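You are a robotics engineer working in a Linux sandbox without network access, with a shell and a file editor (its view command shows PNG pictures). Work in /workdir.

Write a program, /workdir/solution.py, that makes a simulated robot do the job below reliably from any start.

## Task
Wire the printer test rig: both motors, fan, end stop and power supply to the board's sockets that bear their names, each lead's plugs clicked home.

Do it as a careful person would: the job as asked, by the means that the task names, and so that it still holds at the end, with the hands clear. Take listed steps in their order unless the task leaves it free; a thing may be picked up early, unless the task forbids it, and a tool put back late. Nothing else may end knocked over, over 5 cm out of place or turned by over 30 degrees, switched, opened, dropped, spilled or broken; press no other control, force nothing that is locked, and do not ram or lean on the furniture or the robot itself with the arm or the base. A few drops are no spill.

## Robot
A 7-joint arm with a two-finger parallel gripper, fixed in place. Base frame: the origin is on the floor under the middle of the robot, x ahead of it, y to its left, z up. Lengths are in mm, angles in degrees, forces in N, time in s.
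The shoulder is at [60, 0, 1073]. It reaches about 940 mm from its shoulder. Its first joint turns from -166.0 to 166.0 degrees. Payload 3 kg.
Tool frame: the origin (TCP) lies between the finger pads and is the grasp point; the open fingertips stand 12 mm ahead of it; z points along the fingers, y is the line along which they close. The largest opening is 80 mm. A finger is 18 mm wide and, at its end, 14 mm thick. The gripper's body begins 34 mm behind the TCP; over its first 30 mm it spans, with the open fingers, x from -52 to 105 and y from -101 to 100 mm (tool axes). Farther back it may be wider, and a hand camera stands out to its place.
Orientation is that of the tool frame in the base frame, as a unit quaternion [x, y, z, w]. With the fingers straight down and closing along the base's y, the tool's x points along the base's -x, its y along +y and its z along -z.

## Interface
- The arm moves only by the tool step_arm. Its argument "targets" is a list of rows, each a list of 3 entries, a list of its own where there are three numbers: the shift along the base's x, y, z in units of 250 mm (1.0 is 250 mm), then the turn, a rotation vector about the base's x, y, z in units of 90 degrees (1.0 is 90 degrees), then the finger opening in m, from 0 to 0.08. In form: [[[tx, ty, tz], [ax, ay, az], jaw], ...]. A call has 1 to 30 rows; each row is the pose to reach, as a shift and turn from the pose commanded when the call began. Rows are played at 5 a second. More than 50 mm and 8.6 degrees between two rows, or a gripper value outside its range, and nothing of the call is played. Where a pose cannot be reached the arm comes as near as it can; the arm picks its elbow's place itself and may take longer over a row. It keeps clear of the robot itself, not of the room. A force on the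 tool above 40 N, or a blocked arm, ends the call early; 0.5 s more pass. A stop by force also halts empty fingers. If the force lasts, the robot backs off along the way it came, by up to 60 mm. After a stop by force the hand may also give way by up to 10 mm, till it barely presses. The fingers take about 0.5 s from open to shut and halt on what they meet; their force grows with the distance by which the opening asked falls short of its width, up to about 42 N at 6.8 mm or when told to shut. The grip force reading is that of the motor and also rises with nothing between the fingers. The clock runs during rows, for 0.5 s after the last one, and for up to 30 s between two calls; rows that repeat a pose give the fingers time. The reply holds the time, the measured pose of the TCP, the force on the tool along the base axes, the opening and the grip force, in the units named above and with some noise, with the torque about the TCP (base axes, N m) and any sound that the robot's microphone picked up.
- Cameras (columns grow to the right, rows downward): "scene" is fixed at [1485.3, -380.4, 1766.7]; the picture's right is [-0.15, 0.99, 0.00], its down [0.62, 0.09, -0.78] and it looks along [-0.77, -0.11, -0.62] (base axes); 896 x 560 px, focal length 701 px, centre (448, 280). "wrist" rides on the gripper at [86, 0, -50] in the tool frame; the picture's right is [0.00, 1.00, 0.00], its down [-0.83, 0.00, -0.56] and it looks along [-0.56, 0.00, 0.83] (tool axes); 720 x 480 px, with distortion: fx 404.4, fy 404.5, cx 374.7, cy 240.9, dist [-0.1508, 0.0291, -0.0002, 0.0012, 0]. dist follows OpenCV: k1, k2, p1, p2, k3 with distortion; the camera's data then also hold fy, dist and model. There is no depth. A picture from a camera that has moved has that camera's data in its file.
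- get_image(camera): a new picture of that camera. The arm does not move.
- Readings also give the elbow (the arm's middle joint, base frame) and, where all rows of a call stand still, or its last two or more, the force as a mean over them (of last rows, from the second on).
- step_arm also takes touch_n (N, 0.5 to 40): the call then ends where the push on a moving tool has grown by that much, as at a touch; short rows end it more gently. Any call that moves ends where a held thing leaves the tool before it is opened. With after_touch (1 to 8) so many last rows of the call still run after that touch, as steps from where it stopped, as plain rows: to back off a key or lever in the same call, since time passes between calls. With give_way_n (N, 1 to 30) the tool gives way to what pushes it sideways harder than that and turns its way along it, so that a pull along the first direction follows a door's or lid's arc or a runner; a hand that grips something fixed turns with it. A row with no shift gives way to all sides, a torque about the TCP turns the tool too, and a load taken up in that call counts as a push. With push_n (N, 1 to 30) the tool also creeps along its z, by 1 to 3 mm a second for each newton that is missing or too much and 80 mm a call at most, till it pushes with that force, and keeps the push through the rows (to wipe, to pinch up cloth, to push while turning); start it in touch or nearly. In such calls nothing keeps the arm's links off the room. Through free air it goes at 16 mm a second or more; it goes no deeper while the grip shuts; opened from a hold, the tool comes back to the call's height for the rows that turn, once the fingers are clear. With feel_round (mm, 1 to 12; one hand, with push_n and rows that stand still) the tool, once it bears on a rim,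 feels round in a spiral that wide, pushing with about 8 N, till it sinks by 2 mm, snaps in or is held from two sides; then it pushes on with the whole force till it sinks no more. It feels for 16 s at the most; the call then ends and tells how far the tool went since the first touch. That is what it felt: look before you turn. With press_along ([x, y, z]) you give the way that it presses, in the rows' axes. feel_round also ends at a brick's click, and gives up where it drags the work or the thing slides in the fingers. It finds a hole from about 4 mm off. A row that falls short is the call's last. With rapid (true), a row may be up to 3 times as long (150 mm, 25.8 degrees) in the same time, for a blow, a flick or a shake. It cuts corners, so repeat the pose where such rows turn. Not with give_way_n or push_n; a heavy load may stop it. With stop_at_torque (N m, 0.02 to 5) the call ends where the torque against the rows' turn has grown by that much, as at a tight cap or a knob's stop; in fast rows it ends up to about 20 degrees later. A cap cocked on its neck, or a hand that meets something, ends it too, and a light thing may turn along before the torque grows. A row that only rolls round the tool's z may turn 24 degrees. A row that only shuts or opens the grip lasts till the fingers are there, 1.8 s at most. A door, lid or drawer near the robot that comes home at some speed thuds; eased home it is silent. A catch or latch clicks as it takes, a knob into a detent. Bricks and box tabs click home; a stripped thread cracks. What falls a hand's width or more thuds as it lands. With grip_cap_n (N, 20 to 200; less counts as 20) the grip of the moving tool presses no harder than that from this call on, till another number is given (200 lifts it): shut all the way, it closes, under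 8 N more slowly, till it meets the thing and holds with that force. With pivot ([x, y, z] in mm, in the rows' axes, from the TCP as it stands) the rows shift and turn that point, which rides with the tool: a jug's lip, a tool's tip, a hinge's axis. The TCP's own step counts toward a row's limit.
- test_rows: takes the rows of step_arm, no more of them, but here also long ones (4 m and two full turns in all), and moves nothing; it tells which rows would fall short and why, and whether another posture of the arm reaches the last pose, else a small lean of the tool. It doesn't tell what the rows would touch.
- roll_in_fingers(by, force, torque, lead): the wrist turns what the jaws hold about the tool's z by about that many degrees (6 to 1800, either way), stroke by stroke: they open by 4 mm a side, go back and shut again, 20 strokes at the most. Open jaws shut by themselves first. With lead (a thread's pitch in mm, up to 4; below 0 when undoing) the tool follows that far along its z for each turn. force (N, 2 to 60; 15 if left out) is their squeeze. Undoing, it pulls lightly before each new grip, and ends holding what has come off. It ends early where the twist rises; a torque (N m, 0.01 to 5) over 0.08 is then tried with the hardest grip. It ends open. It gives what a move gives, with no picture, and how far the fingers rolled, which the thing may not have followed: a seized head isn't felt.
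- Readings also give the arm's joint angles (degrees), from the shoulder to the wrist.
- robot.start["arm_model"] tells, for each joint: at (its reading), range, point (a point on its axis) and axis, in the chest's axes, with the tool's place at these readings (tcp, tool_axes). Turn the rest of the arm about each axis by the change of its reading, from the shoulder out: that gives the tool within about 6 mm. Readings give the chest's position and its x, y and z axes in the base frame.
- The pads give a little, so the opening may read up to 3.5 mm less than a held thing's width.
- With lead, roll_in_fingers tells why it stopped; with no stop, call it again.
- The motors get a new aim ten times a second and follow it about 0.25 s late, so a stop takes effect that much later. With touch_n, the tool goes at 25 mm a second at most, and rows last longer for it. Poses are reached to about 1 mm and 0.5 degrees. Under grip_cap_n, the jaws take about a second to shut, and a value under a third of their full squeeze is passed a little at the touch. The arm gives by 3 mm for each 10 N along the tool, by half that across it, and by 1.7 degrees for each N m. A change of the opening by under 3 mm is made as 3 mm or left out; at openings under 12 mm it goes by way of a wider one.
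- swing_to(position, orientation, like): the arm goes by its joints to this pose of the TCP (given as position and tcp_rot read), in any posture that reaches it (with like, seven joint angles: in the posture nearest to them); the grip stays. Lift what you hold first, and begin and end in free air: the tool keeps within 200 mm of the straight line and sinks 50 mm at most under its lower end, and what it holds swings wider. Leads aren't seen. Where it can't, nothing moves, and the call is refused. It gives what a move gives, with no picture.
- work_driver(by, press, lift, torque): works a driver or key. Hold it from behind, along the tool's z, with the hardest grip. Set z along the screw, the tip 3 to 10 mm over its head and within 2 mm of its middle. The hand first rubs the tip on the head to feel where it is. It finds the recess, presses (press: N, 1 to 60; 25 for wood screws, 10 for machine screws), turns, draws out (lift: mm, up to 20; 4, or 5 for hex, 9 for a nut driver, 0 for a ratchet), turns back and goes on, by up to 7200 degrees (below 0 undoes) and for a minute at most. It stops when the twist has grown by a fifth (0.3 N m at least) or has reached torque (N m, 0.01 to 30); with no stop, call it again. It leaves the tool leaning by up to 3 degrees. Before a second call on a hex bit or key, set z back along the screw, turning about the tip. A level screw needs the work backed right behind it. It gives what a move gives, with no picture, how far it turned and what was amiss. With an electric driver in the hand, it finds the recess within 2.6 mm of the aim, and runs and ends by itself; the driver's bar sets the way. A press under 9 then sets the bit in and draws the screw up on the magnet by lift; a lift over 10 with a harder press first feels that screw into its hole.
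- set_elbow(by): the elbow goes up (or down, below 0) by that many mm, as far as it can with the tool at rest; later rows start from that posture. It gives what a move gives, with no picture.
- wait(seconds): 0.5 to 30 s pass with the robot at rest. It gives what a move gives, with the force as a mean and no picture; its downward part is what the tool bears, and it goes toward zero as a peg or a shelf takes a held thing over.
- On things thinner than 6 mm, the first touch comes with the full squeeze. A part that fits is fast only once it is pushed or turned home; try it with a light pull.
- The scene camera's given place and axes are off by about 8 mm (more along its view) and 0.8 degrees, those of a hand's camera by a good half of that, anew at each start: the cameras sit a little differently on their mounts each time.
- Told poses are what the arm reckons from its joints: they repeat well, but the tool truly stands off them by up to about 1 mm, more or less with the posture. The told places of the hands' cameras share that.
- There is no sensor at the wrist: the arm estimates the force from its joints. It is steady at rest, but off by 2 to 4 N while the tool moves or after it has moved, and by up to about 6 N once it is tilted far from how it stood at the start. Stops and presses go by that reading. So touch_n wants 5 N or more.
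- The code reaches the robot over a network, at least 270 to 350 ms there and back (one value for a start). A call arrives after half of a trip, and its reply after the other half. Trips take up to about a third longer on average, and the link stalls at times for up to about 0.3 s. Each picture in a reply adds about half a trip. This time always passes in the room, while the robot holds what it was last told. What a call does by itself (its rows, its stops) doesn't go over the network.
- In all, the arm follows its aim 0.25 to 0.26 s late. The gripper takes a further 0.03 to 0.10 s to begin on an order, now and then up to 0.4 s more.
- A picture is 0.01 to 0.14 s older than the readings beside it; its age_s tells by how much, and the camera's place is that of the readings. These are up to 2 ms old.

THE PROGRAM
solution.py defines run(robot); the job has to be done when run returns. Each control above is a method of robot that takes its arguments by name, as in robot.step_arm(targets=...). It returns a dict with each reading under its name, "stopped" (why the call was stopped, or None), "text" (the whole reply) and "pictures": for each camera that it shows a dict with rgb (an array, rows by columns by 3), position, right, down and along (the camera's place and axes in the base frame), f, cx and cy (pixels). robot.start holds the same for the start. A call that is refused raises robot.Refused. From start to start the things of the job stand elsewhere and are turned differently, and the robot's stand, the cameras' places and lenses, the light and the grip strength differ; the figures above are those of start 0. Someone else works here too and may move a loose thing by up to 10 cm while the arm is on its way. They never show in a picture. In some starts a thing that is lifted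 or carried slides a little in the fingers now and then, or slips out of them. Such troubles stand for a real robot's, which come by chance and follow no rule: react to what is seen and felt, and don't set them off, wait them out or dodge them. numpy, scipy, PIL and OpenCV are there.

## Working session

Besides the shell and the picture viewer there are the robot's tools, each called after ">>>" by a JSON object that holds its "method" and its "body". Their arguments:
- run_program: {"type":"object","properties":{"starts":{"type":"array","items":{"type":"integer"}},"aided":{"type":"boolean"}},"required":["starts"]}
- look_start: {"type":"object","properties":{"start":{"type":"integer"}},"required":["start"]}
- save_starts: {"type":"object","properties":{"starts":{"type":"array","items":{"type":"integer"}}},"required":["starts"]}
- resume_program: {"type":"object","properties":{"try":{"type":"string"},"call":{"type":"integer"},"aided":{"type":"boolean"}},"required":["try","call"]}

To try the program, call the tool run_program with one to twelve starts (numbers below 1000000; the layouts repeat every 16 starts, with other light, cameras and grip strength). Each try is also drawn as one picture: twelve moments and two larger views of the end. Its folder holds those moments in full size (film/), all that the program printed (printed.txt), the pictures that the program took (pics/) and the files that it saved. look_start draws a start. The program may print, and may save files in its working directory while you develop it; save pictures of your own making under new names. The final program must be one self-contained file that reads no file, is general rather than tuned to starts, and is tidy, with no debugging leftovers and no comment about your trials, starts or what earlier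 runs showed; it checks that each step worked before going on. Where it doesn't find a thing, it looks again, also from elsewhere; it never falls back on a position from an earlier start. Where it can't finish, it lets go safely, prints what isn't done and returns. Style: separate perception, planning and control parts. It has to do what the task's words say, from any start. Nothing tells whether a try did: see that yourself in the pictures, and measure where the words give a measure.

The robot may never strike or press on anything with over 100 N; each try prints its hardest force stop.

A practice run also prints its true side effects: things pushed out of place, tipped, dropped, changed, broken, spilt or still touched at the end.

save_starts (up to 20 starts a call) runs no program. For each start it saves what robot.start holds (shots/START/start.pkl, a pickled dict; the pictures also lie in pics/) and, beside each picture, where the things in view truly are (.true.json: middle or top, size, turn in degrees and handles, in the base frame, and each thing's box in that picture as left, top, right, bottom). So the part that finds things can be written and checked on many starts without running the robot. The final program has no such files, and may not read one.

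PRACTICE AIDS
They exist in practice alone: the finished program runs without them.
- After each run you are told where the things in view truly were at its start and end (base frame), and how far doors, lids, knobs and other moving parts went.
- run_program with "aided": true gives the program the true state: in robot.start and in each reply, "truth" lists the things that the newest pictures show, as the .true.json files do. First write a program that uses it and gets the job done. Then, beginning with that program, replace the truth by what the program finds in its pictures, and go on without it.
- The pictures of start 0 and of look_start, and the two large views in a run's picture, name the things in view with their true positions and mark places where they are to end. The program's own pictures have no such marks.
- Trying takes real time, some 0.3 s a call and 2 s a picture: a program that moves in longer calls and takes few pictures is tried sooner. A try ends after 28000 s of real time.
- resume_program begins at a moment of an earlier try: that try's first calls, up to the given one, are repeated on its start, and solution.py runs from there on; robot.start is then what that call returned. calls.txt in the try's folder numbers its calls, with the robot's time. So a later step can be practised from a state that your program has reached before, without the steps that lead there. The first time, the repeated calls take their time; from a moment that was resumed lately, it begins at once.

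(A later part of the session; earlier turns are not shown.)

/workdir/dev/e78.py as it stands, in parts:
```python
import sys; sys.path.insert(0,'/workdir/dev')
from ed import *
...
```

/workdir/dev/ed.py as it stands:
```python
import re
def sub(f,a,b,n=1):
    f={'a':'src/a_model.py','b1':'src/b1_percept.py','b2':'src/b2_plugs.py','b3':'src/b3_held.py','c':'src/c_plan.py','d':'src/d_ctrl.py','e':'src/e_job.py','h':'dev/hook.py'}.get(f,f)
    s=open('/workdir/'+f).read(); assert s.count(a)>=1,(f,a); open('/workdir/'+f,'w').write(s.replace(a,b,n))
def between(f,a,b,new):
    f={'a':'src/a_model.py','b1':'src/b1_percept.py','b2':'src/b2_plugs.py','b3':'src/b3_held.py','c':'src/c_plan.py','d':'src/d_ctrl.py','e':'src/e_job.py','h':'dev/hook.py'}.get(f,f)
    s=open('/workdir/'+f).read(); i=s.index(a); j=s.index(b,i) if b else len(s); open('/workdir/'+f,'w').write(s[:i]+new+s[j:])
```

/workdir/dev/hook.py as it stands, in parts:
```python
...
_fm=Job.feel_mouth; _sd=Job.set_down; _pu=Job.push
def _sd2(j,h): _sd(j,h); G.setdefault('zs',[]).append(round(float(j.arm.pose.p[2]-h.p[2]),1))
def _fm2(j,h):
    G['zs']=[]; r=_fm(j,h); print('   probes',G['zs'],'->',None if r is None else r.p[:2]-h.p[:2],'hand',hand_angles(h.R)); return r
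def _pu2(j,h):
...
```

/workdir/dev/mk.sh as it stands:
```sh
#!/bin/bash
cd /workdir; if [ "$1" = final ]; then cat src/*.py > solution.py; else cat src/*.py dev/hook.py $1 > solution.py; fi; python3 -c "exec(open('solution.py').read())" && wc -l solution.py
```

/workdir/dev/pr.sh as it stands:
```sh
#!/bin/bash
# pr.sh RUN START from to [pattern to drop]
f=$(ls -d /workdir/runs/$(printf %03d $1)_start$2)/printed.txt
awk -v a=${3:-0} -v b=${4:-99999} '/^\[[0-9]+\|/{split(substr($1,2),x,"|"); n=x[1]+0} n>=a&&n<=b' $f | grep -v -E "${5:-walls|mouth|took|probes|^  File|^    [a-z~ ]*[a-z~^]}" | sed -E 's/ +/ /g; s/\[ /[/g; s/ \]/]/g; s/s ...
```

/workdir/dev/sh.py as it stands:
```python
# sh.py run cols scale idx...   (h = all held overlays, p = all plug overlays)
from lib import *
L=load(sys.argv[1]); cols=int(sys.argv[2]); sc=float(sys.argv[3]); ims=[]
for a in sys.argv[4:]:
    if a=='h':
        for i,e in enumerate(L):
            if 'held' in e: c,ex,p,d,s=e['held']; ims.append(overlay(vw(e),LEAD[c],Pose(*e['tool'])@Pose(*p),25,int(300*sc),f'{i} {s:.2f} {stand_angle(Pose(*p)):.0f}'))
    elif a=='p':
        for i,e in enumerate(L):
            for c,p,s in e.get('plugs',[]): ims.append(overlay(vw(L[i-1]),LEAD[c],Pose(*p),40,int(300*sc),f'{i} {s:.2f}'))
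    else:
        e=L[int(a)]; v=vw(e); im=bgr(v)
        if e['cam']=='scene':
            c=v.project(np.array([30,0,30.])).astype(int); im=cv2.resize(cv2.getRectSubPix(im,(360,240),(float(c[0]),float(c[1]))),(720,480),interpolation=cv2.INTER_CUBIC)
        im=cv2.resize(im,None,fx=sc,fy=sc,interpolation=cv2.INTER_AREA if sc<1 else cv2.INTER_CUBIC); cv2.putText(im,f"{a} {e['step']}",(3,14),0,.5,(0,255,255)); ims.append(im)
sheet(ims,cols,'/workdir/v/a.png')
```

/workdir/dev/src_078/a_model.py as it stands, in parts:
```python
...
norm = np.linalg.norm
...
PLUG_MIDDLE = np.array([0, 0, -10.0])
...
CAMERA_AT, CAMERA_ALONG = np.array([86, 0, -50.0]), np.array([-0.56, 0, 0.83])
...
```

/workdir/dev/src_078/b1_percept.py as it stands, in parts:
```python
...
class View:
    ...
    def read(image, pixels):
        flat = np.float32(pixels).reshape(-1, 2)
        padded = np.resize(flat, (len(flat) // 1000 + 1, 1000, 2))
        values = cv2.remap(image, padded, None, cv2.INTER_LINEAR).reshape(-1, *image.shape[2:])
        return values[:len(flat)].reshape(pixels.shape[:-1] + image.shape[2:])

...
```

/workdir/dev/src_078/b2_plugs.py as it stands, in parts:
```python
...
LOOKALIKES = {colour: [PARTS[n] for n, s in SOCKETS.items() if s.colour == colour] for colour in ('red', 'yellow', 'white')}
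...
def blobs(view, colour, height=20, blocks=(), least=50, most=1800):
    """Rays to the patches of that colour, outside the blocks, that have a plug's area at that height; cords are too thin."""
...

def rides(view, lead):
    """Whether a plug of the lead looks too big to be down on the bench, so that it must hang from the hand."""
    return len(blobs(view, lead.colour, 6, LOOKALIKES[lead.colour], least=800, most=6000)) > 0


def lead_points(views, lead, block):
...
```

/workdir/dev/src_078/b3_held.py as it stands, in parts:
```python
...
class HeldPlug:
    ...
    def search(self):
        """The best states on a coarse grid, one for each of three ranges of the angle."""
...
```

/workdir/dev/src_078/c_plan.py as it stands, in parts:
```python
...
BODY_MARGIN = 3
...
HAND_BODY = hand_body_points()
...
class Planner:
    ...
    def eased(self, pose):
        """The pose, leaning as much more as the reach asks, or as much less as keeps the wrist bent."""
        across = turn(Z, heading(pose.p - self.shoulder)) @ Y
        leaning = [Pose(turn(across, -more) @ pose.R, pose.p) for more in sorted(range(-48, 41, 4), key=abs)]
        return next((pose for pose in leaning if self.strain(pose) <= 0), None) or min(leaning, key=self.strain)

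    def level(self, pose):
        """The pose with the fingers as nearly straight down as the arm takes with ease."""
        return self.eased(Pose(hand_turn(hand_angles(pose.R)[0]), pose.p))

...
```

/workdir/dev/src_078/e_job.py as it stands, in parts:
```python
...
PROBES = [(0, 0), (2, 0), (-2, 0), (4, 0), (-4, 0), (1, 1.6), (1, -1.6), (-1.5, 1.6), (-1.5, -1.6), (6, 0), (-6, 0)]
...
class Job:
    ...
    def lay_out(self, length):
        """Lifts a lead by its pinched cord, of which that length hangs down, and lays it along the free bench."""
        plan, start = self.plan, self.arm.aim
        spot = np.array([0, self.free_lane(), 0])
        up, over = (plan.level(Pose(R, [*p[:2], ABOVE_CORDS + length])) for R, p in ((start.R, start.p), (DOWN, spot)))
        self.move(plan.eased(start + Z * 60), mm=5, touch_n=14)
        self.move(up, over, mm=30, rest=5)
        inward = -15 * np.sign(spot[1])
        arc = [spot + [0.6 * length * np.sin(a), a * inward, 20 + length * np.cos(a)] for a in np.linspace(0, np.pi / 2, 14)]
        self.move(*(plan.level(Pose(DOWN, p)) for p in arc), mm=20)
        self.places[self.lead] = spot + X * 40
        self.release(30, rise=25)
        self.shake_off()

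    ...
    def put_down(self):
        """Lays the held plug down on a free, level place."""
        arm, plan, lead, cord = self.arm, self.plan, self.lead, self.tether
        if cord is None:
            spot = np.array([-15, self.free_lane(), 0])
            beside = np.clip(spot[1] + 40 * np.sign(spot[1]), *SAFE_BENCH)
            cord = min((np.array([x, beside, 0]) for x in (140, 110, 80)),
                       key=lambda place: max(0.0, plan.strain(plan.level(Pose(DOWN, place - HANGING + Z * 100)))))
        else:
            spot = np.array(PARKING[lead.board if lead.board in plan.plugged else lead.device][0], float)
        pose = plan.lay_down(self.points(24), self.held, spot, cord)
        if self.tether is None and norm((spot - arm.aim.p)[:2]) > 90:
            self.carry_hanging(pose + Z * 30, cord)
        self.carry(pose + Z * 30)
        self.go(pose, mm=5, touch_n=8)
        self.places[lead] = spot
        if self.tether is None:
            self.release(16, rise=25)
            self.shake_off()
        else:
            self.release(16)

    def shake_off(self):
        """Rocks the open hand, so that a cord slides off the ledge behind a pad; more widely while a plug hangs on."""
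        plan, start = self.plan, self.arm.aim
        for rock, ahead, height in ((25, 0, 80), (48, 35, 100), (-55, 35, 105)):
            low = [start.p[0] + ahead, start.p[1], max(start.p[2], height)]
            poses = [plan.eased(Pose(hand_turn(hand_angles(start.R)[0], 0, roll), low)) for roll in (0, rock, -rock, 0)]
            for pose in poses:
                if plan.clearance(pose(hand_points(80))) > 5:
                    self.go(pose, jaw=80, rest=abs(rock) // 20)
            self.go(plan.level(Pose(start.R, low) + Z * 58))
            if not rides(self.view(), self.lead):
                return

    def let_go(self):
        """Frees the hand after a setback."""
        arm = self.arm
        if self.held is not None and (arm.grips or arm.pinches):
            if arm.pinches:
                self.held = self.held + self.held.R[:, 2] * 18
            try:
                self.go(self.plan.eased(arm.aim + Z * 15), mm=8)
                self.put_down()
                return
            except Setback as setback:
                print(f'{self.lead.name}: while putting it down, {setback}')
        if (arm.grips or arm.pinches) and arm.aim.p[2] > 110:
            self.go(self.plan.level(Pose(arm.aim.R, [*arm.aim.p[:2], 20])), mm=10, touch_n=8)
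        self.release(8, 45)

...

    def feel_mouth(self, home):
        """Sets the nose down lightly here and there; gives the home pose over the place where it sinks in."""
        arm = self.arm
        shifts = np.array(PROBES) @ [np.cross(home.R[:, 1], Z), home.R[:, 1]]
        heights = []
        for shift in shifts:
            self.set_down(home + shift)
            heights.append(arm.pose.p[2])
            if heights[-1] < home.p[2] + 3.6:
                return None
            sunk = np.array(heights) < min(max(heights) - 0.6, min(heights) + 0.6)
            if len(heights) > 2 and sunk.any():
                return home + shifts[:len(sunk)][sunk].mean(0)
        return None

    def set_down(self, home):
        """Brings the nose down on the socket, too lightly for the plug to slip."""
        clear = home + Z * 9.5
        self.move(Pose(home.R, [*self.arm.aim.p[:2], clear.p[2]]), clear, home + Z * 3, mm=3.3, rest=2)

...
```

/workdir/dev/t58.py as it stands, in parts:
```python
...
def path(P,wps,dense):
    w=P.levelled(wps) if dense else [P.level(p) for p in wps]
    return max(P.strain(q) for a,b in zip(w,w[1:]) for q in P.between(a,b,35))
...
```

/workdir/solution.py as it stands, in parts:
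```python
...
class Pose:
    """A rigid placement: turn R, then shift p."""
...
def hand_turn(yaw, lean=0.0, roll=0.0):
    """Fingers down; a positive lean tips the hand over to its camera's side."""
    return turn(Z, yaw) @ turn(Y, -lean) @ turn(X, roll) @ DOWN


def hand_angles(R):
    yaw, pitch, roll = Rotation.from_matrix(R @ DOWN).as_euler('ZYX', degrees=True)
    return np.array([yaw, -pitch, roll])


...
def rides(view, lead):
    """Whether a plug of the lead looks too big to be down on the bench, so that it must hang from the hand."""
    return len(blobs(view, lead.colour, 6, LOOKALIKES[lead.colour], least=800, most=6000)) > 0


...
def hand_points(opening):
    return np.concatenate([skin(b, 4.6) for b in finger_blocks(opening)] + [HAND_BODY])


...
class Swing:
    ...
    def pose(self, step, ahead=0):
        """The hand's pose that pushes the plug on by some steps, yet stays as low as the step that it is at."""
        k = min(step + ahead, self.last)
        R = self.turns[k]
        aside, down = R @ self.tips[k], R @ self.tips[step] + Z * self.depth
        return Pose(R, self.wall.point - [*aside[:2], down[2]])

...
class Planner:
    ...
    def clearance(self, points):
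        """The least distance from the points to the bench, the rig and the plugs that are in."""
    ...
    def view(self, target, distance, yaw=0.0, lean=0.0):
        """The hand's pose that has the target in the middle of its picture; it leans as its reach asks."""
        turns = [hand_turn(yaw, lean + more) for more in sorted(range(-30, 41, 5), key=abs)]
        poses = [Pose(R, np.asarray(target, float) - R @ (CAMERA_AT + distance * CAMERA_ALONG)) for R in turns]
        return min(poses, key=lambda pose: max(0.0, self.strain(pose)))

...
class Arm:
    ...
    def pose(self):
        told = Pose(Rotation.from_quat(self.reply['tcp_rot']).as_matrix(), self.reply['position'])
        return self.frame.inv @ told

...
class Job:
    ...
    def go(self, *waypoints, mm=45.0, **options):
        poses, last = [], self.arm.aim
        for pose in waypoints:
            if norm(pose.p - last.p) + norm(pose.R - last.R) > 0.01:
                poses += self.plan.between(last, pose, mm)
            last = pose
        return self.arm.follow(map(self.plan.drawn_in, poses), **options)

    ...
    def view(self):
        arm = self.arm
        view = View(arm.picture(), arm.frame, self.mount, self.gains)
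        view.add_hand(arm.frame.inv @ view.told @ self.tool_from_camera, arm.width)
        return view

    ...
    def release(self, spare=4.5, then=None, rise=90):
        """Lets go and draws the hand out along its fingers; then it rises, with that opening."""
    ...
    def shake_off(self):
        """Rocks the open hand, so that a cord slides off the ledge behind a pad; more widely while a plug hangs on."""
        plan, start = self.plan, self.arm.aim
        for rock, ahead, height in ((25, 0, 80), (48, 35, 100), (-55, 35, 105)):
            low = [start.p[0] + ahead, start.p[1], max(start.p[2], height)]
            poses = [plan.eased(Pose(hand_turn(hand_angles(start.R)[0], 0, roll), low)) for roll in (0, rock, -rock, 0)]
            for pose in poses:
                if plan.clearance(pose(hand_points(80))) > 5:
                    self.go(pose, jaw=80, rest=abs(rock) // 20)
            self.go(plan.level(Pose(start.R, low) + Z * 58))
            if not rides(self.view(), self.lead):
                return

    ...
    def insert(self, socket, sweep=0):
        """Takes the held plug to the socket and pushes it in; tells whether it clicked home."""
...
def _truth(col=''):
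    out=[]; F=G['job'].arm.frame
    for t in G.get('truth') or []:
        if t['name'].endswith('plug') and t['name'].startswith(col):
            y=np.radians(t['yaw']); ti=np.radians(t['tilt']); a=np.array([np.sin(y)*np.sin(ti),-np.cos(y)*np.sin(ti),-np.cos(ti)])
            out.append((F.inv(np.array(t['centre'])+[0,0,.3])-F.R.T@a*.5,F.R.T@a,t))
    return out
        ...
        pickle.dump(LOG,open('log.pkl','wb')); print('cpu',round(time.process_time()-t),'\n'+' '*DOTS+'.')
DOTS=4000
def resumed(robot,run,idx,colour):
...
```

```bash
cd /workdir; cat > dev/e79.py <<'E'
import sys; sys.path.insert(0,'/workdir/dev')
from ed import *
sub('e',"""            for pose in poses:
                if plan.clearance(pose(hand_points(80))) > 5:
                    self.go(pose, jaw=80, rest=abs(rock) // 20)
""","""            for pose in poses:
                self.go(pose + Z * max(0.0, 12 - plan.clearance(pose(hand_points(80)))), jaw=80, rest=abs(rock) // 20)
""")
E
python3 dev/e79.py
cat > dev/x21.py <<'E'
MAXSET=5
def _run(robot):
    job=resumed(robot,'078_start464',82,'red'); arm=job.arm; arm.jaw=0
    job.release(16, rise=25)
    job.shake_off()
    print('end',_truth('red')[0][0],_truth('red')[1][0])
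E
dev/mk.sh dev/x21.py; sed -i 's/^DOTS=4000/DOTS=0/' solution.py
```

```text
2201 solution.py
```

>>> {"method": "resume_program", "body": {"try": "078_start464", "call": 418, "aided": true}}

```text
start 464: the program ran to its end; ended at 870 s after 24 calls; force stops 0; side effects: rig red lead is still touched; picture: runs/079_start464/film.png
truly, at the start (base frame, mm): green motor lead middle [735.0, -179.0, 884.0]; green plug middle [744.0, -102.0, 885.0], turned -169.0 degrees; green plug middle [697.0, -113.0, 885.0], turned -169.0 degrees; red fan lead middle [728.0, -249.0, 883.0]; red plug middle [679.0, -190.0, 886.0], turned -121.0 degrees; red plug middle [655.0, -231.0, 885.0], turned -124.0 degrees; yellow power lead middle [422.0, -678.0, 883.0]; yellow plug middle [401.0, -604.0, 885.0], turned -146.0 degrees; yellow plug middle [361.0, -631.0, 885.0], turned -146.0 degrees; white switch lead middle [317.0, -638.0, 883.0]; white plug middle [259.0, -582.0, 885.0], turned -106.0 degrees; white plug middle [246.0, -628.0, 885.0], turned -106.0 degrees; blue motor lead middle [208.0, -751.0, 883.0]; blue plug middle [192.0, -676.0, 885.0], turned -150.0 degrees; blue plug middle [151.0, -700.0, 885.0], turned -150.0 degrees; frame corner screw middle [560.0, -600.0, 902.0], turned to 0.0 degrees (shut 0.0, open 1440.0)
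truly, at the end (base frame, mm): green motor lead middle [543.0, -411.0, 954.0]; green plug middle [532.0, -451.0, 950.0], turned 46.0 degrees; red fan lead middle [759.0, -190.0, 988.0]; red plug middle [714.0, -160.0, 1017.0], turned 10.0 degrees; red plug middle [756.0, -182.0, 890.0], turned 12.0 degrees; yellow power lead middle [422.0, -678.0, 883.0]; yellow plug middle [401.0, -604.0, 885.0], turned -146.0 degrees; yellow plug middle [361.0, -631.0, 885.0], turned -146.0 degrees; white switch lead middle [317.0, -638.0, 883.0]; white plug middle [259.0, -582.0, 885.0], turned -106.0 degrees; white plug middle [246.0, -628.0, 885.0], turned -106.0 degrees; blue motor lead middle [522.0, -417.0, 963.0]; blue plug middle [589.0, -395.0, 950.0], turned -135.0 degrees; blue plug middle [453.0, -414.0, 915.0], turned 45.0 degrees; wire brush middle [834.0, -353.0, 900.0], turned -132.0 degrees; glue stick middle [969.0, -375.0, 928.0], turned -135.0 degrees
truly, parts that move: frame corner screw turns from 0 (shut) to 1440 (open) degrees: 0 at the start, 0 to 0 on the way, 0 at the end
   #0 rides [array([-19.3, 292.9, 112.6]), array([ 38.9, 310.8,   9.2])]
   #1 rides [array([  8.3, 289.4, 132.6]), array([ 39. , 315. ,  10.3])]
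   #2 rides [array([  3.4, 295.8, 138.6]), array([ 47.5, 309.6,  11.3])]
end [  3.4 295.8 138.6] [ 47.5 309.6  11.3]
cpu 1 
.
```

```bash
cd /workdir; cut -c1-110 runs/079_start464/calls.log; ls runs/079_start464/film | head -20; cd dev; python3 sh.py 079.464 2 1 0 1 2 3
```

```text
1 None 828.9 1  [-14.8 260.   25. ] [ 14.4 -30.1   0.2] F [1.7 3.4 0.3] 15.3 25.1 [-31.  48.  20.  72.  -6.  9
2 None 830.4 2  [-14.8 260.   25.1] [ 14.4 -30.1   0.2] F [1.7 3.4 0.4] 31.3 0.1 [-31.  48.  20.  72.  -6.  92
3 None 832.0 3  [ -2.4 263.   47. ] [ 14.4 -30.1   0.2] F [2.3 2.8 0. ] 31.3 0.1 [-30.  49.  19.  66.  -6.  96
4 None 833.1 1  [ -2.5 262.8  71.2] [ 14.4 -30.1   0.2] F [ 2.2  2.8 -0.6] 31.3 0.0 [-30.  48.  19.  64.  -6. 
5 None 835.0 5  [ -2.5 262.8  80. ] [14.3 -0.1 -0.1] F [ 0.5  2.8 -0.5] 80.0 0.0 [-33.  25.  19. 102. -10.  54
6 None 836.9 5  [ -2.7 262.9  80.5] [14.5  0.1 24.7] F [-0.8  3.5  0.5] 80.0 0.1 [-49.  26.  31. 107.  15.  47
7 None 839.4 8  [ -2.9 263.4  80.4] [ 14.4   0.1 -25. ] F [ 0.9  1.2 -0.7] 80.0 0.0 [-20.  30.  12.  94. -31. 
8 None 841.3 5  [ -2.5 262.7  81. ] [14.2  0.3 -0.3] F [1.1 3.2 0. ] 80.0 0.0 [-33.  25.  19. 102. -10.  54.  
9 None 842.5 2  [ -2.9 263.1 137.8] [14.2  0.1  0. ] F [-0.6  3.3 -0.8] 80.0 0.1 [-33.  21.  19.  99.  -8.  61
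11 None 844.8 4  [ 31.6 263.2 100.1] [14.3  0.  -0.1] F [ 0.1  2.  -0.3] 80.0 0.0 [-34.  29.  20.  93. -11.  6
12 None 847.5 9  [ 32.  263.3 107.5] [14.5 -0.1 47.8] F [-1.4  3.9 -0.8] 80.0 0.1 [-60.  34.  39.  99.  34.  5
13 None 851.4 15  [ 32.3 263.3 100.6] [ 14.4   0.  -48.2] F [ 1.7  2.1 -0.5] 80.0 0.1 [-10.  42.   6.  74. -46
14 None 854.0 9  [ 32.3 263.1 100.4] [14.2  0.3 -0.5] F [ 0.1  3.4 -0.3] 80.0 0.2 [-33.  29.  19.  93. -11.  6
15 None 855.3 2  [ 32.1 263.1 158.2] [14.3 -0.  -0.3] F [-0.4  2.3 -1.1] 80.0 0.1 [-33.  26.  19.  89.  -9.  6
17 None 857.6 4  [ 32.  263.3 104.9] [14.3 -0.  -0.3] F [ 0.1  2.4 -0.5] 80.0 0.1 [-32.  29.  18.  92. -10.  6
18 None 860.3 9  [ 32.2 263.2 105.1] [ 14.3  -0.3 -55.1] F [0.9 2.8 0.5] 80.0 0.0 [ -6.  45.   4.  71. -49.  9
19 None 864.4 16  [ 32.2 263.1 112.9] [14.3 -0.  54.8] F [-1.6  3.3  0.3] 80.0 0.0 [-63.  36.  42.  99.  39.  
20 None 867.1 9  [ 32.3 262.7 105.4] [14.4  0.1 -0.3] F [ 0.4  2.4 -0.5] 80.0 0.0 [-33.  29.  18.  92. -10.  6
21 None 868.4 2  [ 32.1 263.4 163.1] [14.4  0.1 -0.3] F [-0.1  3.3 -1.4] 80.0 0.0 [-32.  26.  19.  88.  -9.  6
00_0s.png
01_39s.png
02_68s.png
03_108s.png
04_157s.png
05_222s.png
06_279s.png
07_389s.png
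08_547s.png
09_721s.png
10_799s.png
11_870s.png
```

View /workdir/v/a.png

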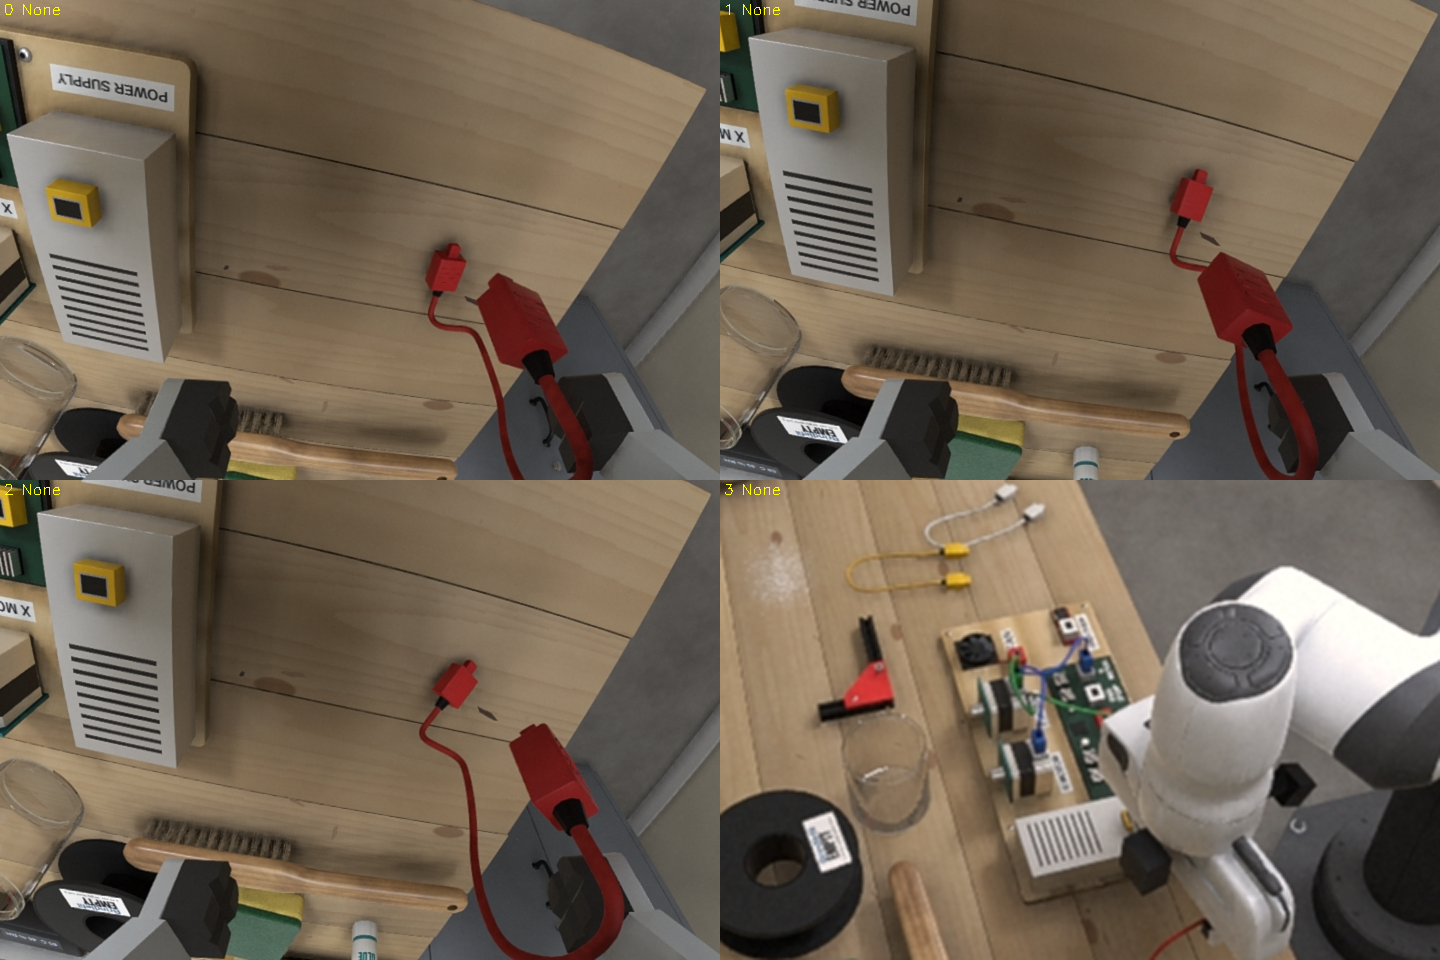

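```bash
cd /workdir; cat > dev/x21.py <<'E'
MAXSET=5
def _run(robot):
    job=resumed(robot,'078_start464',82,'red'); arm=job.arm; arm.jaw=0; plan=job.plan
    job.release(16, rise=25)
    start=arm.aim; R=hand_turn(hand_angles(start.R)[0]); P=lambda dy,z: Pose(R,[*(start.p+R[:,1]*dy)[:2],z])
    job.go(P(0,80),jaw=80); job.go(P(0,138)); rides(job.view(),job.lead)
    for dy in (30,):
        job.go(P(0,30),mm=20,touch_n=10); job.view()
        job.go(P(dy,30),mm=10,touch_n=10); job.view()
        job.go(P(dy,138),mm=20); rides(job.view(),job.lead)
    print('end',_truth('red')[0][0],_truth('red')[1][0])
E
dev/mk.sh dev/x21.py; sed -i 's/^DOTS=4000/DOTS=0/' solution.py
```

```text
2206 solution.py
```

>>> {"method": "resume_program", "body": {"try": "078_start464", "call": 418, "aided": true}}

```text
start 464: the program ran to its end; ended at 849 s after 15 calls; force stops 0; side effects: none; picture: runs/080_start464/film.png
truly, at the start (base frame, mm): green motor lead middle [735.0, -179.0, 884.0]; green plug middle [744.0, -102.0, 885.0], turned -169.0 degrees; green plug middle [697.0, -113.0, 885.0], turned -169.0 degrees; red fan lead middle [728.0, -249.0, 883.0]; red plug middle [679.0, -190.0, 886.0], turned -121.0 degrees; red plug middle [655.0, -231.0, 885.0], turned -124.0 degrees; yellow power lead middle [422.0, -678.0, 883.0]; yellow plug middle [401.0, -604.0, 885.0], turned -146.0 degrees; yellow plug middle [361.0, -631.0, 885.0], turned -146.0 degrees; white switch lead middle [317.0, -638.0, 883.0]; white plug middle [259.0, -582.0, 885.0], turned -106.0 degrees; white plug middle [246.0, -628.0, 885.0], turned -106.0 degrees; blue motor lead middle [208.0, -751.0, 883.0]; blue plug middle [192.0, -676.0, 885.0], turned -150.0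 degrees; blue plug middle [151.0, -700.0, 885.0], turned -150.0 degrees; frame corner screw middle [560.0, -600.0, 902.0], turned to 0.0 degrees (shut 0.0, open 1440.0)
truly, at the end (base frame, mm): green motor lead middle [543.0, -411.0, 954.0]; green plug middle [524.0, -343.0, 915.0], turned -135.0 degrees; green plug middle [532.0, -451.0, 950.0], turned 46.0 degrees; red fan lead middle [768.0, -128.0, 895.0]; red plug middle [713.0, -144.0, 887.0], turned 13.0 degrees; red plug middle [753.0, -164.0, 890.0], turned -44.0 degrees; yellow power lead middle [422.0, -678.0, 883.0]; yellow plug middle [401.0, -604.0, 885.0], turned -146.0 degrees; yellow plug middle [361.0, -631.0, 885.0], turned -146.0 degrees; white switch lead middle [317.0, -638.0, 883.0]; white plug middle [259.0, -582.0, 885.0], turned -106.0 degrees; white plug middle [246.0, -628.0, 885.0], turned -106.0 degrees; blue motor lead middle [522.0, -417.0, 963.0]; blue plug middle [589.0, -395.0, 950.0], turned -135.0 degrees; blue plug middle [453.0, -414.0, 915.0], turned 45.0 degrees; wire brush middle [834.0, -353.0, 900.0], turned -132.0 degrees
truly, parts that move: frame corner screw turns from 0 (shut) to 1440 (open) degrees: 0 at the start, 0 to 0 on the way, 0 at the end
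   #0 rides [array([-20.7, 292.9, 112.6]), array([ 40.3, 310.8,   9.2])]
     [8] [ -2.3 263.8  39.3] F [-0.   3.4  2. ] w 80.0 0.0 stopped in row 6: the force on the tool changed by as much as was aske 
end [ -8.4 307.3   8.1] [ 34.4 321.8  11.3]
cpu 0 
.
```

```bash
cd /workdir/dev; python3 sh.py 080.464 4 0.5 0 1 2 3
```

```text
(no output)
```

View /workdir/v/a.png

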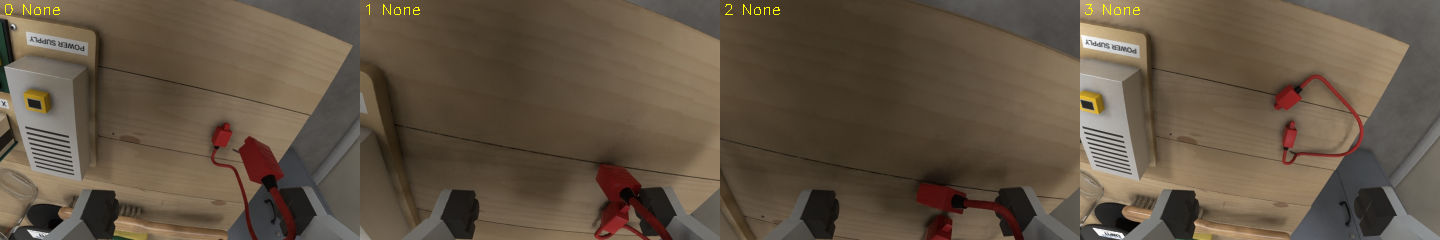

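```bash
cd /workdir; cat > dev/x21.py <<'E'
MAXSET=5
def _run(robot):
    job=resumed(robot,'078_start464',82,'red'); arm=job.arm; arm.jaw=0; plan=job.plan
    job.view()
    job.release(64, rise=25); job.view()
    start=arm.aim; R=hand_turn(hand_angles(start.R)[0]); P=lambda dy,z: Pose(R,[*(start.p+R[:,1]*dy)[:2],z])
    job.go(P(0,80),jaw=80); job.go(P(0,138)); rides(job.view(),job.lead)
    print('end',_truth('red')[0][0],_truth('red')[1][0])
E
dev/mk.sh dev/x21.py; sed -i 's/^DOTS=4000/DOTS=0/' solution.py
```

```text
2203 solution.py
```

>>> {"method": "resume_program", "body": {"try": "078_start464", "call": 418, "aided": true}}

```text
start 464: the program ran to its end; ended at 839 s after 11 calls; force stops 0; side effects: none; picture: runs/081_start464/film.png
truly, at the start (base frame, mm): green motor lead middle [735.0, -179.0, 884.0]; green plug middle [744.0, -102.0, 885.0], turned -169.0 degrees; green plug middle [697.0, -113.0, 885.0], turned -169.0 degrees; red fan lead middle [728.0, -249.0, 883.0]; red plug middle [679.0, -190.0, 886.0], turned -121.0 degrees; red plug middle [655.0, -231.0, 885.0], turned -124.0 degrees; yellow power lead middle [422.0, -678.0, 883.0]; yellow plug middle [401.0, -604.0, 885.0], turned -146.0 degrees; yellow plug middle [361.0, -631.0, 885.0], turned -146.0 degrees; white switch lead middle [317.0, -638.0, 883.0]; white plug middle [259.0, -582.0, 885.0], turned -106.0 degrees; white plug middle [246.0, -628.0, 885.0], turned -106.0 degrees; blue motor lead middle [208.0, -751.0, 883.0]; blue plug middle [192.0, -676.0, 885.0], turned -150.0 degrees; blue plug middle [151.0, -700.0, 885.0], turned -150.0 degrees; frame corner screw middle [560.0, -600.0, 902.0], turned to 0.0 degrees (shut 0.0, open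 1440.0)
truly, at the end (base frame, mm): green motor lead middle [543.0, -411.0, 954.0]; green plug middle [524.0, -343.0, 915.0], turned -135.0 degrees; green plug middle [532.0, -451.0, 950.0], turned 46.0 degrees; red fan lead middle [767.0, -142.0, 892.0]; red plug middle [704.0, -171.0, 888.0], turned 17.0 degrees; red plug middle [773.0, -188.0, 891.0], turned -16.0 degrees; yellow power lead middle [422.0, -678.0, 883.0]; yellow plug middle [401.0, -604.0, 885.0], turned -146.0 degrees; yellow plug middle [361.0, -631.0, 885.0], turned -146.0 degrees; white switch lead middle [317.0, -638.0, 883.0]; white plug middle [259.0, -582.0, 885.0], turned -106.0 degrees; white plug middle [246.0, -628.0, 885.0], turned -106.0 degrees; blue motor lead middle [522.0, -417.0, 963.0]; blue plug middle [589.0, -395.0, 950.0], turned -135.0 degrees; blue plug middle [453.0, -414.0, 915.0], turned 45.0 degrees; wire brush middle [834.0, -353.0, 900.0], turned -132.0 degrees
truly, parts that move: frame corner screw turns from 0 (shut) to 1440 (open) degrees: 0 at the start, 0 to 0 on the way, 0 at the end
end [  4.4 281.9   9.1] [ 65.3 319.   12.3]
cpu 0 
.
```

```bash
cd /workdir/dev; python3 sh.py 081.464 3 0.66 0 1 2
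```

```text
(no output)
```

View /workdir/v/a.png

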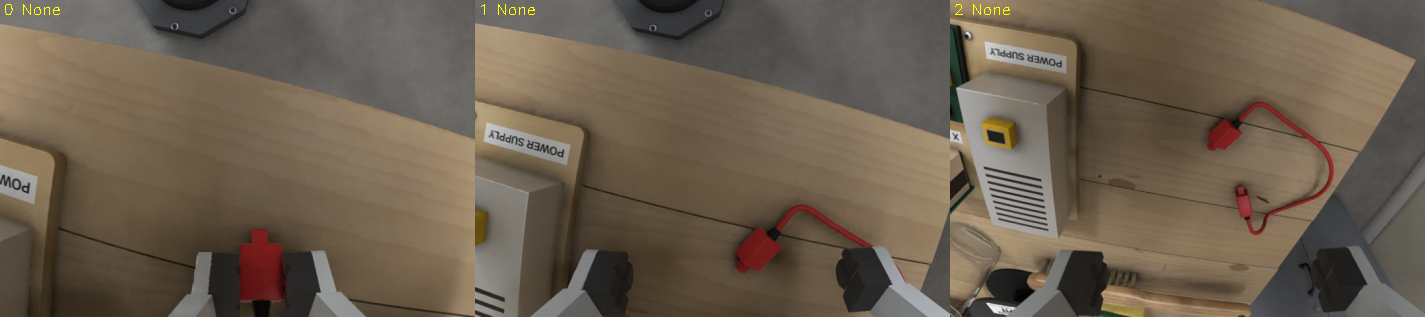

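```bash
cd /workdir; cat > dev/s2.py <<'E'
import glob,re,collections
rows=[]
for f in sorted(glob.glob('/workdir/runs/07[01678]_*/printed.txt')+glob.glob('/workdir/runs/06[5-9]_*/printed.txt')):
    t=open(f).read(); blocks=re.split(r'(?m)^(?=\[\d+\|\d+\])',t)
    for a,b,c in zip(blocks,blocks[1:],blocks[2:]):
        if 'stand_up' in a.split('\n')[0] and 'stand_up' in b.split('\n')[0] and 'swing' in a and not re.search(r'(?m)^[A-Za-z ]+ lead:',a):
            h=re.findall(r'held \[\s*([-\d.]+)\s+([-\d.]+)\s*\] (-?\d+) sc.* w (\d+) exp \[.*?\] (-?\d+) true \[\s*([-\d.]+)\s+([-\d.]+)',a)
            g=re.findall(r'held \[\s*([-\d.]+)\s+([-\d.]+)\s*\] (-?\d+) sc.* w (\d+) exp \[.*?\] (-?\d+) true \[\s*([-\d.]+)\s+([-\d.]+)',b)
            if not h: continue
            w=re.search(r'wall \(\[(.*?)\], (\d+)',b)
            rows.append((' '.join(b.split('\n')[0].split()[2:]),h[-1][3],f.split('/')[-2][1:].replace('_start','.'),'ang',h[-1][2],'exp',h[-1][4],'true',h[-1][5:],'->',(g[-1][2],g[-1][5:]) if g else None,w and w.group(1).replace('.0',''),'LOST' if 'left the' in b else '', 'BLOCK' if 'force on the tool cha' in b else ''))
c=collections.Counter((r[0],r[1]) for r in rows); print(c)
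for r in sorted(rows):
    if 'LOST' in r or r[10] is None or float(r[10][1][0])<-8.5 or (r[0]=='red FAN'): print(*r)
E
python3 dev/s2.py | tr -d "'(),"; ls runs | grep -cE '^07[01678]_|^06[5-9]_'
```

```text
Counter{blue board X MOTOR 10: 25 white board END STOP 15: 21 red board FAN 15: 17 white END STOP 10: 15 green board Y MOTOR 15: 10 red FAN 15: 8 red board FAN 10: 7 yellow board POWER 10: 4 green Y MOTOR 15: 4 yellow board POWER 15: 3 white END STOP 15: 3 green Y MOTOR 10: 2 yellow POWER SUPPLY 15: 2 blue X MOTOR 15: 2 blue board X MOTOR 15: 1 red FAN 16: 1 green board Y MOTOR 16: 1 yellow board POWER 16: 1 yellow POWER SUPPLY 16: 1}
blue board X MOTOR 10 67.403 ang 35 exp 19 true -6.3 9.7 -> 27 -8.7 9.9 63 -94 24  
blue board X MOTOR 10 71.408 ang 34 exp 15 true -6.7 7.1 -> 25 -9.1 7.8 63 -94 24  
blue board X MOTOR 10 71.412 ang 26 exp 11 true -8.2 12.2 -> 0 -12.2 11.4 63 -94 24  
blue board X MOTOR 10 77.446 ang 34 exp 19 true -7.6 11.5 -> 24 -10.2 11.3 63 -94 24  
blue board X MOTOR 10 78.467 ang 33 exp 19 true -5.8 11.3 -> 9 -9.5 10.6 63 -94 24  
blue board X MOTOR 10 78.471 ang 29 exp 15 true -4.8 8.4 -> None 63 -94 24 LOST 
green Y MOTOR 10 67.400 ang 32 exp 19 true -11. 16.2 -> 13 -13.4 15.8 83 -28 60  
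green Y MOTOR 15 76.440 ang 75 exp 62 true -4. 7.6 -> None None  
green Y MOTOR 15 77.450 ang 47 exp 19 true -4.7 18.5 -> 18 -9.5 19.7 83 -28 60  
green board Y MOTOR 15 65.376 ang 53 exp 45 true -3.7 8.6 -> 8 -9.7 9.1 83 -28 60  
green board Y MOTOR 15 67.405 ang 46 exp 42 true -2.5 8.8 -> 6 -8.6 8.2 83 -28 60  
green board Y MOTOR 15 76.435 ang 105 exp 15 true -4. 12.5 -> None None  
green board Y MOTOR 15 76.440 ang 24 exp 11 true -7. 8.9 -> 26 -8.7 8.9 83 -28 60  
green board Y MOTOR 15 76.440 ang 26 exp 11 true -8.7 8.9 -> -3 -10.9 7.4 83 -28 60  
green board Y MOTOR 15 76.441 ang 27 exp 11 true -5.9 10.5 -> 2 -8.7 9.4 83 -28 60  
red FAN 15 67.405 ang 41 exp 45 true -2.8 10.2 -> 15 -6.3 10.1 63 -94 24  
red FAN 15 71.414 ang 43 exp 42 true 0.5 6.2 -> 24 -1.7 7.2 63 -94 24  
red FAN 15 76.431 ang 49 exp 43 true -1.5 8.1 -> 25 -4.4 8.7 63 -94 24  
red FAN 15 76.437 ang 32 exp 19 true -4.4 8.6 -> 26 -4.8 8.9 63 -94 24  
red FAN 15 76.440 ang 36 exp 38 true -1.5 7.1 -> 16 -4.7 7.2 63 -94 24  
red FAN 15 77.444 ang 33 exp 19 true -4.7 9.6 -> 26 -5.9 9.5 63 -94 24  
red FAN 15 77.449 ang 36 exp 23 true -2.9 9.6 -> None 63 -94 24 LOST 
red FAN 15 78.468 ang 47 exp 39 true -1.7 7.5 -> 27 -4.8 7.8 63 -94 24  
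red FAN 16 78.466 ang 35 exp 19 true -4.8 8.5 -> 22 -5.9 8.8 63 -94 24  
red board FAN 10 67.400 ang 14 exp 3 true -8.9 10.9 -> 0 -10.5 10.4 56 164 41  
red board FAN 10 67.402 ang 12 exp 3 true -7.7 10. -> -1 -9.8 9. 56 164 41  
red board FAN 10 77.444 ang 17 exp 3 true -16.4 5.5 -> None None  
red board FAN 10 77.444 ang 23 exp 3 true -10.2 12.6 -> 6 -11.5 11.3 -1 -118 24  
red board FAN 10 78.464 ang 15 exp 3 true -9.5 11.7 -> -6 -11.3 10.8 56 164 41  BLOCK
red board FAN 15 77.444 ang 28 exp 11 true -6.7 10. -> 1 -9. 9.7 56 164 41  
red board FAN 15 77.444 ang 29 exp 11 true -10.9 6.9 -> 3 -11.4 6.7 63 -94 24  
white END STOP 10 65.300 ang 33 exp 11 true -9.1 10.9 -> 18 -9.4 11.4 -1 -118 24  
white END STOP 10 77.447 ang 29 exp 15 true -7.7 10.9 -> 16 -9. 11.1 -1 -118 24  
white board END STOP 15 65.300 ang 49 exp 42 true -3.7 9.2 -> 12 -8.8 9.3 -1 -118 24  
white board END STOP 15 78.464 ang 55 exp 42 true -4. 6.8 -> 20 -8.7 7.9 -1 -118 24  
yellow POWER SUPPLY 16 78.472 ang 42 exp 45 true -2.8 3.9 -> None None  
yellow board POWER 10 77.446 ang 20 exp 3 true -8.1 10.3 -> 0 -10.6 9.1 56 164 41  
64
```

```bash
cd /workdir; cat > dev/e80.py <<'E'
import sys; sys.path.insert(0,'/workdir/dev')
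from ed import *
sub('b2','''def rides(view, lead):
    """Whether a plug of the lead looks too big to be down on the bench, so that it must hang from the hand."""
    return len(blobs(view, lead.colour, 6, LOOKALIKES[lead.colour], least=800, most=6000)) > 0
''','''def rides(view, lead):
    """On which side of the hand (1 or -1 along its y) a plug hangs, as it looks too big to be on the bench; else 0."""
    rays = blobs(view, lead.colour, 6, LOOKALIKES[lead.colour], least=800, most=6000)
    return np.copysign(1, rays[0] @ view.tool.R[:, 1]) if len(rays) else 0
''')
sub('e',"""            self.release(16, rise=25)
""","""            self.release(80, rise=25)
""")
sub('e',"""        self.release(30, rise=25)
""","""        self.release(80, rise=25)
""")
between('e','    def shake_off(self):','    def let_go(self):','''    def shake_off(self):
        """Rocks the open hand, so that a cord slides off the ledge behind a pad; more widely while a plug hangs on."""
        arm, plan, start = self.arm, self.plan, self.arm.aim
        for rock, ahead, height in ((25, 0, 80), (48, 35, 100), (-55, 35, 105)):
            low = [start.p[0] + ahead, start.p[1], max(start.p[2], height)]
            for roll in (0, rock, -rock, 0):
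                pose = plan.eased(Pose(hand_turn(hand_angles(start.R)[0], 0, roll), low))
                self.go(pose + Z * max(0.0, 12 - plan.clearance(pose(hand_points(80)))), jaw=80, rest=abs(rock) // 20)
            self.go(plan.level(Pose(start.R, low) + Z * 58))
            side = rides(self.view(), self.lead)
            if not side:
                return
            # Once the bench bears the plug, the finger can slip out from under its cord.
            self.go(plan.level(Pose(start.R, [*low[:2], 30])), mm=20, touch_n=10)
            self.go(arm.aim + arm.aim.R[:, 1] * 30 * side, mm=10, touch_n=10)
            self.go(plan.eased(arm.aim + Z * 100), mm=20)

''')
between('e','    def feel_mouth(self, home):','    def set_down(self, home):','''    def feel_mouth(self, home, nearer=4):
        """Sets the nose down lightly here and there; gives the home pose over the place where it sinks in.

        If it touches nothing, the plug is taken to be that much nearer to the camera than it seemed.
        """
        arm = self.arm
        shifts = np.array(PROBES) @ [np.cross(home.R[:, 1], Z), home.R[:, 1]]
        heights = []
        for shift in shifts:
            self.set_down(home + shift)
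            heights.append(arm.pose.p[2] - home.p[2])
            if heights[-1] < 3.6:
                break
            sunk = np.array(heights) < min(max(heights) - 0.6, min(heights) + 0.6)
            if len(heights) > 2 and sunk.any():
                return home + shifts[:len(sunk)][sunk].mean(0)
        sight = self.held(PLUG_MIDDLE) - CAMERA_AT
        slip = -nearer * sight / norm(sight)
        home = home + home.R @ -slip
        if not nearer or max(heights) > 5 or self.plan.clearance(home(HAND_BODY)) < 1 - BODY_MARGIN:
            return None
        self.held = self.held + slip
        return self.feel_mouth(home, 0)

''')
sub('h',"""def _fm2(j,h):
    G['zs']=[]; r=_fm(j,h);""","""def _fm2(j,h,n=4):
    G['zs']=G['zs'] if n==0 else []; r=_fm(j,h,n);""")
E
python3 dev/e80.py && dev/mk.sh; awk 'length>128' src/*.py; grep -n "def add_hand" -A12 src/b1*; grep -n "self.tool" src/b1*
```

```text
2210 solution.py
34:    def add_hand(self, tool, opening):
35-        """Notes where the hand was, and that its fingers hide a part of the picture."""
36-        self.tool = tool
37-        links = [box(-12, 12, opening / 2, opening / 2 + 45, -45, -16) * [1, side, 1] for side in (1, -1)]
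38-        for block in finger_blocks(opening) + links:
39-            outline = cv2.convexHull(np.int32(self.project(tool(skin(np.sort(block, axis=0), 8)))))
40-            cv2.fillConvexPoly(self.free, outline, 0)
41-        self.free = cv2.erode(self.free, np.ones((9, 9), np.uint8))
42-
43-    def pixels_of(self, local):
44-        """Where points of the camera's own frame show."""
45-        x, y = (local[..., k] / np.maximum(local[..., 2], 1.0) for k in (0, 1))
46-        k1, k2, p1, p2, k3 = self.dist
32:        self.tool = None
36:        self.tool = tool
```

```bash
cd /workdir; dev/pr.sh 78 467 270 362 | cut -c1-150 | head -40; echo; dev/pr.sh 78 472 600 660 | cut -c1-150 | head -24; echo; dev/pr.sh 78 465 10 24 | cut -c1-150; awk '$1>=19 && $1<=23' runs/078_start465/calls.log | cut -c1-260
```

```text
[274|518] pick red FAN
 #55 plug [58.7 141.2 51.9] dir 69 dip 36 roll 84 sc 0.89 err [0.3 -1.6 -1.7] 68
 grasp [-111.4 -20. 0.] [57. 137. 59.6] open 25 w 11.0 cost 4.9 others 1
 #57 held [-7.2 8.1] 66 sc 0.61 w 10 exp [2. 9.] 33 true [-6.4 9.] [95, 44]
[287|546] stand_up red FAN
 wall None
 wall None
fan lead: the plug can not be stood up as it is held
[288|550] put_down red 
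[294|563] pick red FAN
 #60 plug [93.5 134.2 52.3] dir 57 dip 34 roll 87 sc 0.89 err [0.2 -1.5 -1.4] 69
 grasp [-123.2 -30. 0.] [90.3 129.3 59.8] open 24 w 11.0 cost 5.1 others 86
 #62 held [-10.6 7.2] 59 sc 0.68 w 10 exp [0.7 9.3] 25 true [-8.6 7.4] [60, 60]
[307|595] stand_up red FAN
 wall None
 wall None
fan lead: the plug can not be stood up as it is held
[308|598] put_down red 
[314|607] pick red FAN
 #65 plug [94. 134.4 52.1] dir 55 dip 33 roll 87 sc 0.89 err [-0.3 -1.3 -1.6] 71
 grasp [-104.5 -20. 8.] [91.1 130.4 59.9] open 28 w 11.0 cost 7.3 others 108
 #67 held [-6.2 7.2] 61 sc 0.66 w 10 exp [1.3 9.] 35 true [-4. 7.4] [75, 49]
[327|638] stand_up red FAN
 wall None
 wall None
fan lead: the plug can not be stood up as it is held
[328|642] put_down red 
[334|651] unplug red board FAN
 [340] [-3.4 -0.4 67.2] F [-2.6 0.5 -1.5] w 15.3 30.8 pop
 #68 held [0.3 7.4] 27 sc 0.58 w 15 exp [0. 8.2] 25 true [-0.4 7.1] [27, 23]
 #69 hanging None
fan lead: its other plug does not hang free
[345|678] put_down red 
 #70 hanging [-16.4 29.9 0.]
[361|708] pick red FAN
 #74 plug [-0.4 265.9 13.2] dir 174 dip 33 roll 54 sc 0.92 err [-0.6 -1.2 -0.5] 33
 #74 plug [101.8 299.9 8.2] dir 176 dip -6 roll 89 sc 0.85 err [-1.6 -0.9 -0.1] 156
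 grasp [-35.8 -20. -16.] [5.7 265.9 22.4] open 28 w 11.0 cost 7.7 others 0
 grasp [-3.9 -10. 0.] [105.9 299.7 14.5] open 23 w 11.0 cost 6.8 others 244
fan lead: the fingers did not close squarely on the plug

[619|1196] stand_up yellow POWER SUPPLY
 wall ([56.0, 164.0, 41.0], 29, 3.2, 10)
 swing 0/7/15/25 0/11/21/25 0/13/27/25 1/15/30/25 2/17/35/25
 #108 held [-2.4 2.9] 42 sc 0.77@42 0.78@42 w 16 exp [-2.4 3.9] 45 true [-2.8 3.9] [1, 49]
[629|1216] stand_up yellow POWER SUPPLY
 wall None
 wall None
power lead: the plug can not be stood up as it is held
[630|1220] put_down yellow 
[638|1242] pick yellow POWER SUPPLY
 posture [-47. -26. 48. 115. 19. 84. -5.] -> [11. -16. 0. 116. 0. 80. 11.]
 #111 plug [66.2 223.5 12.7] dir 111 dip 36 roll 13 sc 0.92 err [0.6 -0.9 -1.1] 105
 grasp [-79.4 -0. 0.] [67. 221.2 20.8] open 32 w 16.0 cost 2.3 others 144
 #113 held [5.6 7.8] 50 sc 0.68 w 16 exp [3.5 8.2] 52 true [5.6 7.7] [126, 54]
[653|1272] stand_up yellow POWER SUPPLY
 wall ([56.0, 164.0, 41.0], 36, 6.0, 9)
 swing 0/7/13/25 2/7/15/25 7/3/8/25 9/3/5/25
 #114 held [1.5 12.9] 23 sc 0.78@23 0.75@23 w 15 exp [2.1 8.8] 15 true [1.1 12.8] [21, 21]

[10|16] pick green board Y MOTOR
 #7 plug [105.1 336.3 5.] dir 161 dip 1 roll 2 sc 0.92 err [-0.3 0.3 -0.4] 1
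 #7 plug [90. 290.6 5.3] dir 162 dip 1 roll 1 sc 0.91 err [-1.3 -0.5 -0.1] 1
 grasp [-18.7 16. -0.] [105.2 336.3 15.3] open 29 w 16.0 cost 7.4 others 281
 grasp [-17.9 8. 0.] [91.7 290.1 14.1] open 28 w 16.0 cost 5.8 others 326
 [21] [92.2 290.2 14.7] F [-0.6 2.2 3.7] w 16.6 23.5 STOP1 the force on the tool pas
 #9 held [3.6 9.2] 97 sc 0.30 w 16 exp [3.6 9.2] 97 true [2.1 4.7] [98, 98]
[24|40] stand_up green board Y MOTOR
 wall ([83.0, -28.0, 60.0], 48, 5.2, 20)
 #10 hanging [1.2 -11.6 0.]
 swing 0/9/13/30 0/14/19/23 4/13/20/21 11/7/11/21 14/6/10/21 16/7/9/21 19/7/9/21 20/6/9/21
 #11 held [-4.7 8.] 15 sc 0.70@15 0.30@97 w 15 exp [-4.2 11.1] 19 true [-4.8 8.3] [35, 15]
 #12 hanging [-9.6 12.7 0.]
19 pick green board Y MOTOR 34.1 2  [ 91.4 290.3  34.6] [-17.8   8.2   0.1] F [-0.8 -0.1  0.5] 27.9 0.2 [22. 53.  0. 62. -6. 59. 43.] | 
20 pick green board Y MOTOR 36.3 7 8 [ 91.7 289.4  14.1] [-17.8   8.2   0.1] F [-1.7  0.5  3.3] 27.9 0.1 [22. 55.  0. 62. -6. 57. 43.] | 
21 pick green board Y MOTOR 37.5 2  [ 92.2 290.2  14.7] [-17.9   8.2   0. ] F [-0.6  2.2  3.7] 16.6 23.5 [22. 55.  0. 61. -6. 58. 43.] | stops so far: 1, the hardest at 40 N stopped in row 1: the force on the tool passed its limit at 40 N (the readings are fro
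22 pick green board Y MOTOR 38.9 3  [ 92.1 290.1  15.2] [-17.9   8.2   0. ] F [-0.8  0.1  2.1] 15.5 30.7 [22. 55.  0. 61. -6. 58. 43.] | stops so far: 1, the hardest at 40 N
23 pick green board Y MOTOR 40.3 2  [ 91.9 290.9  45.5] [-17.9   8.2   0. ] F [-0.7  1.   0.8] 15.5 30.8 [22. 53.  0. 60. -6. 60. 43.] | stops so far: 1, the hardest at 40 N
```

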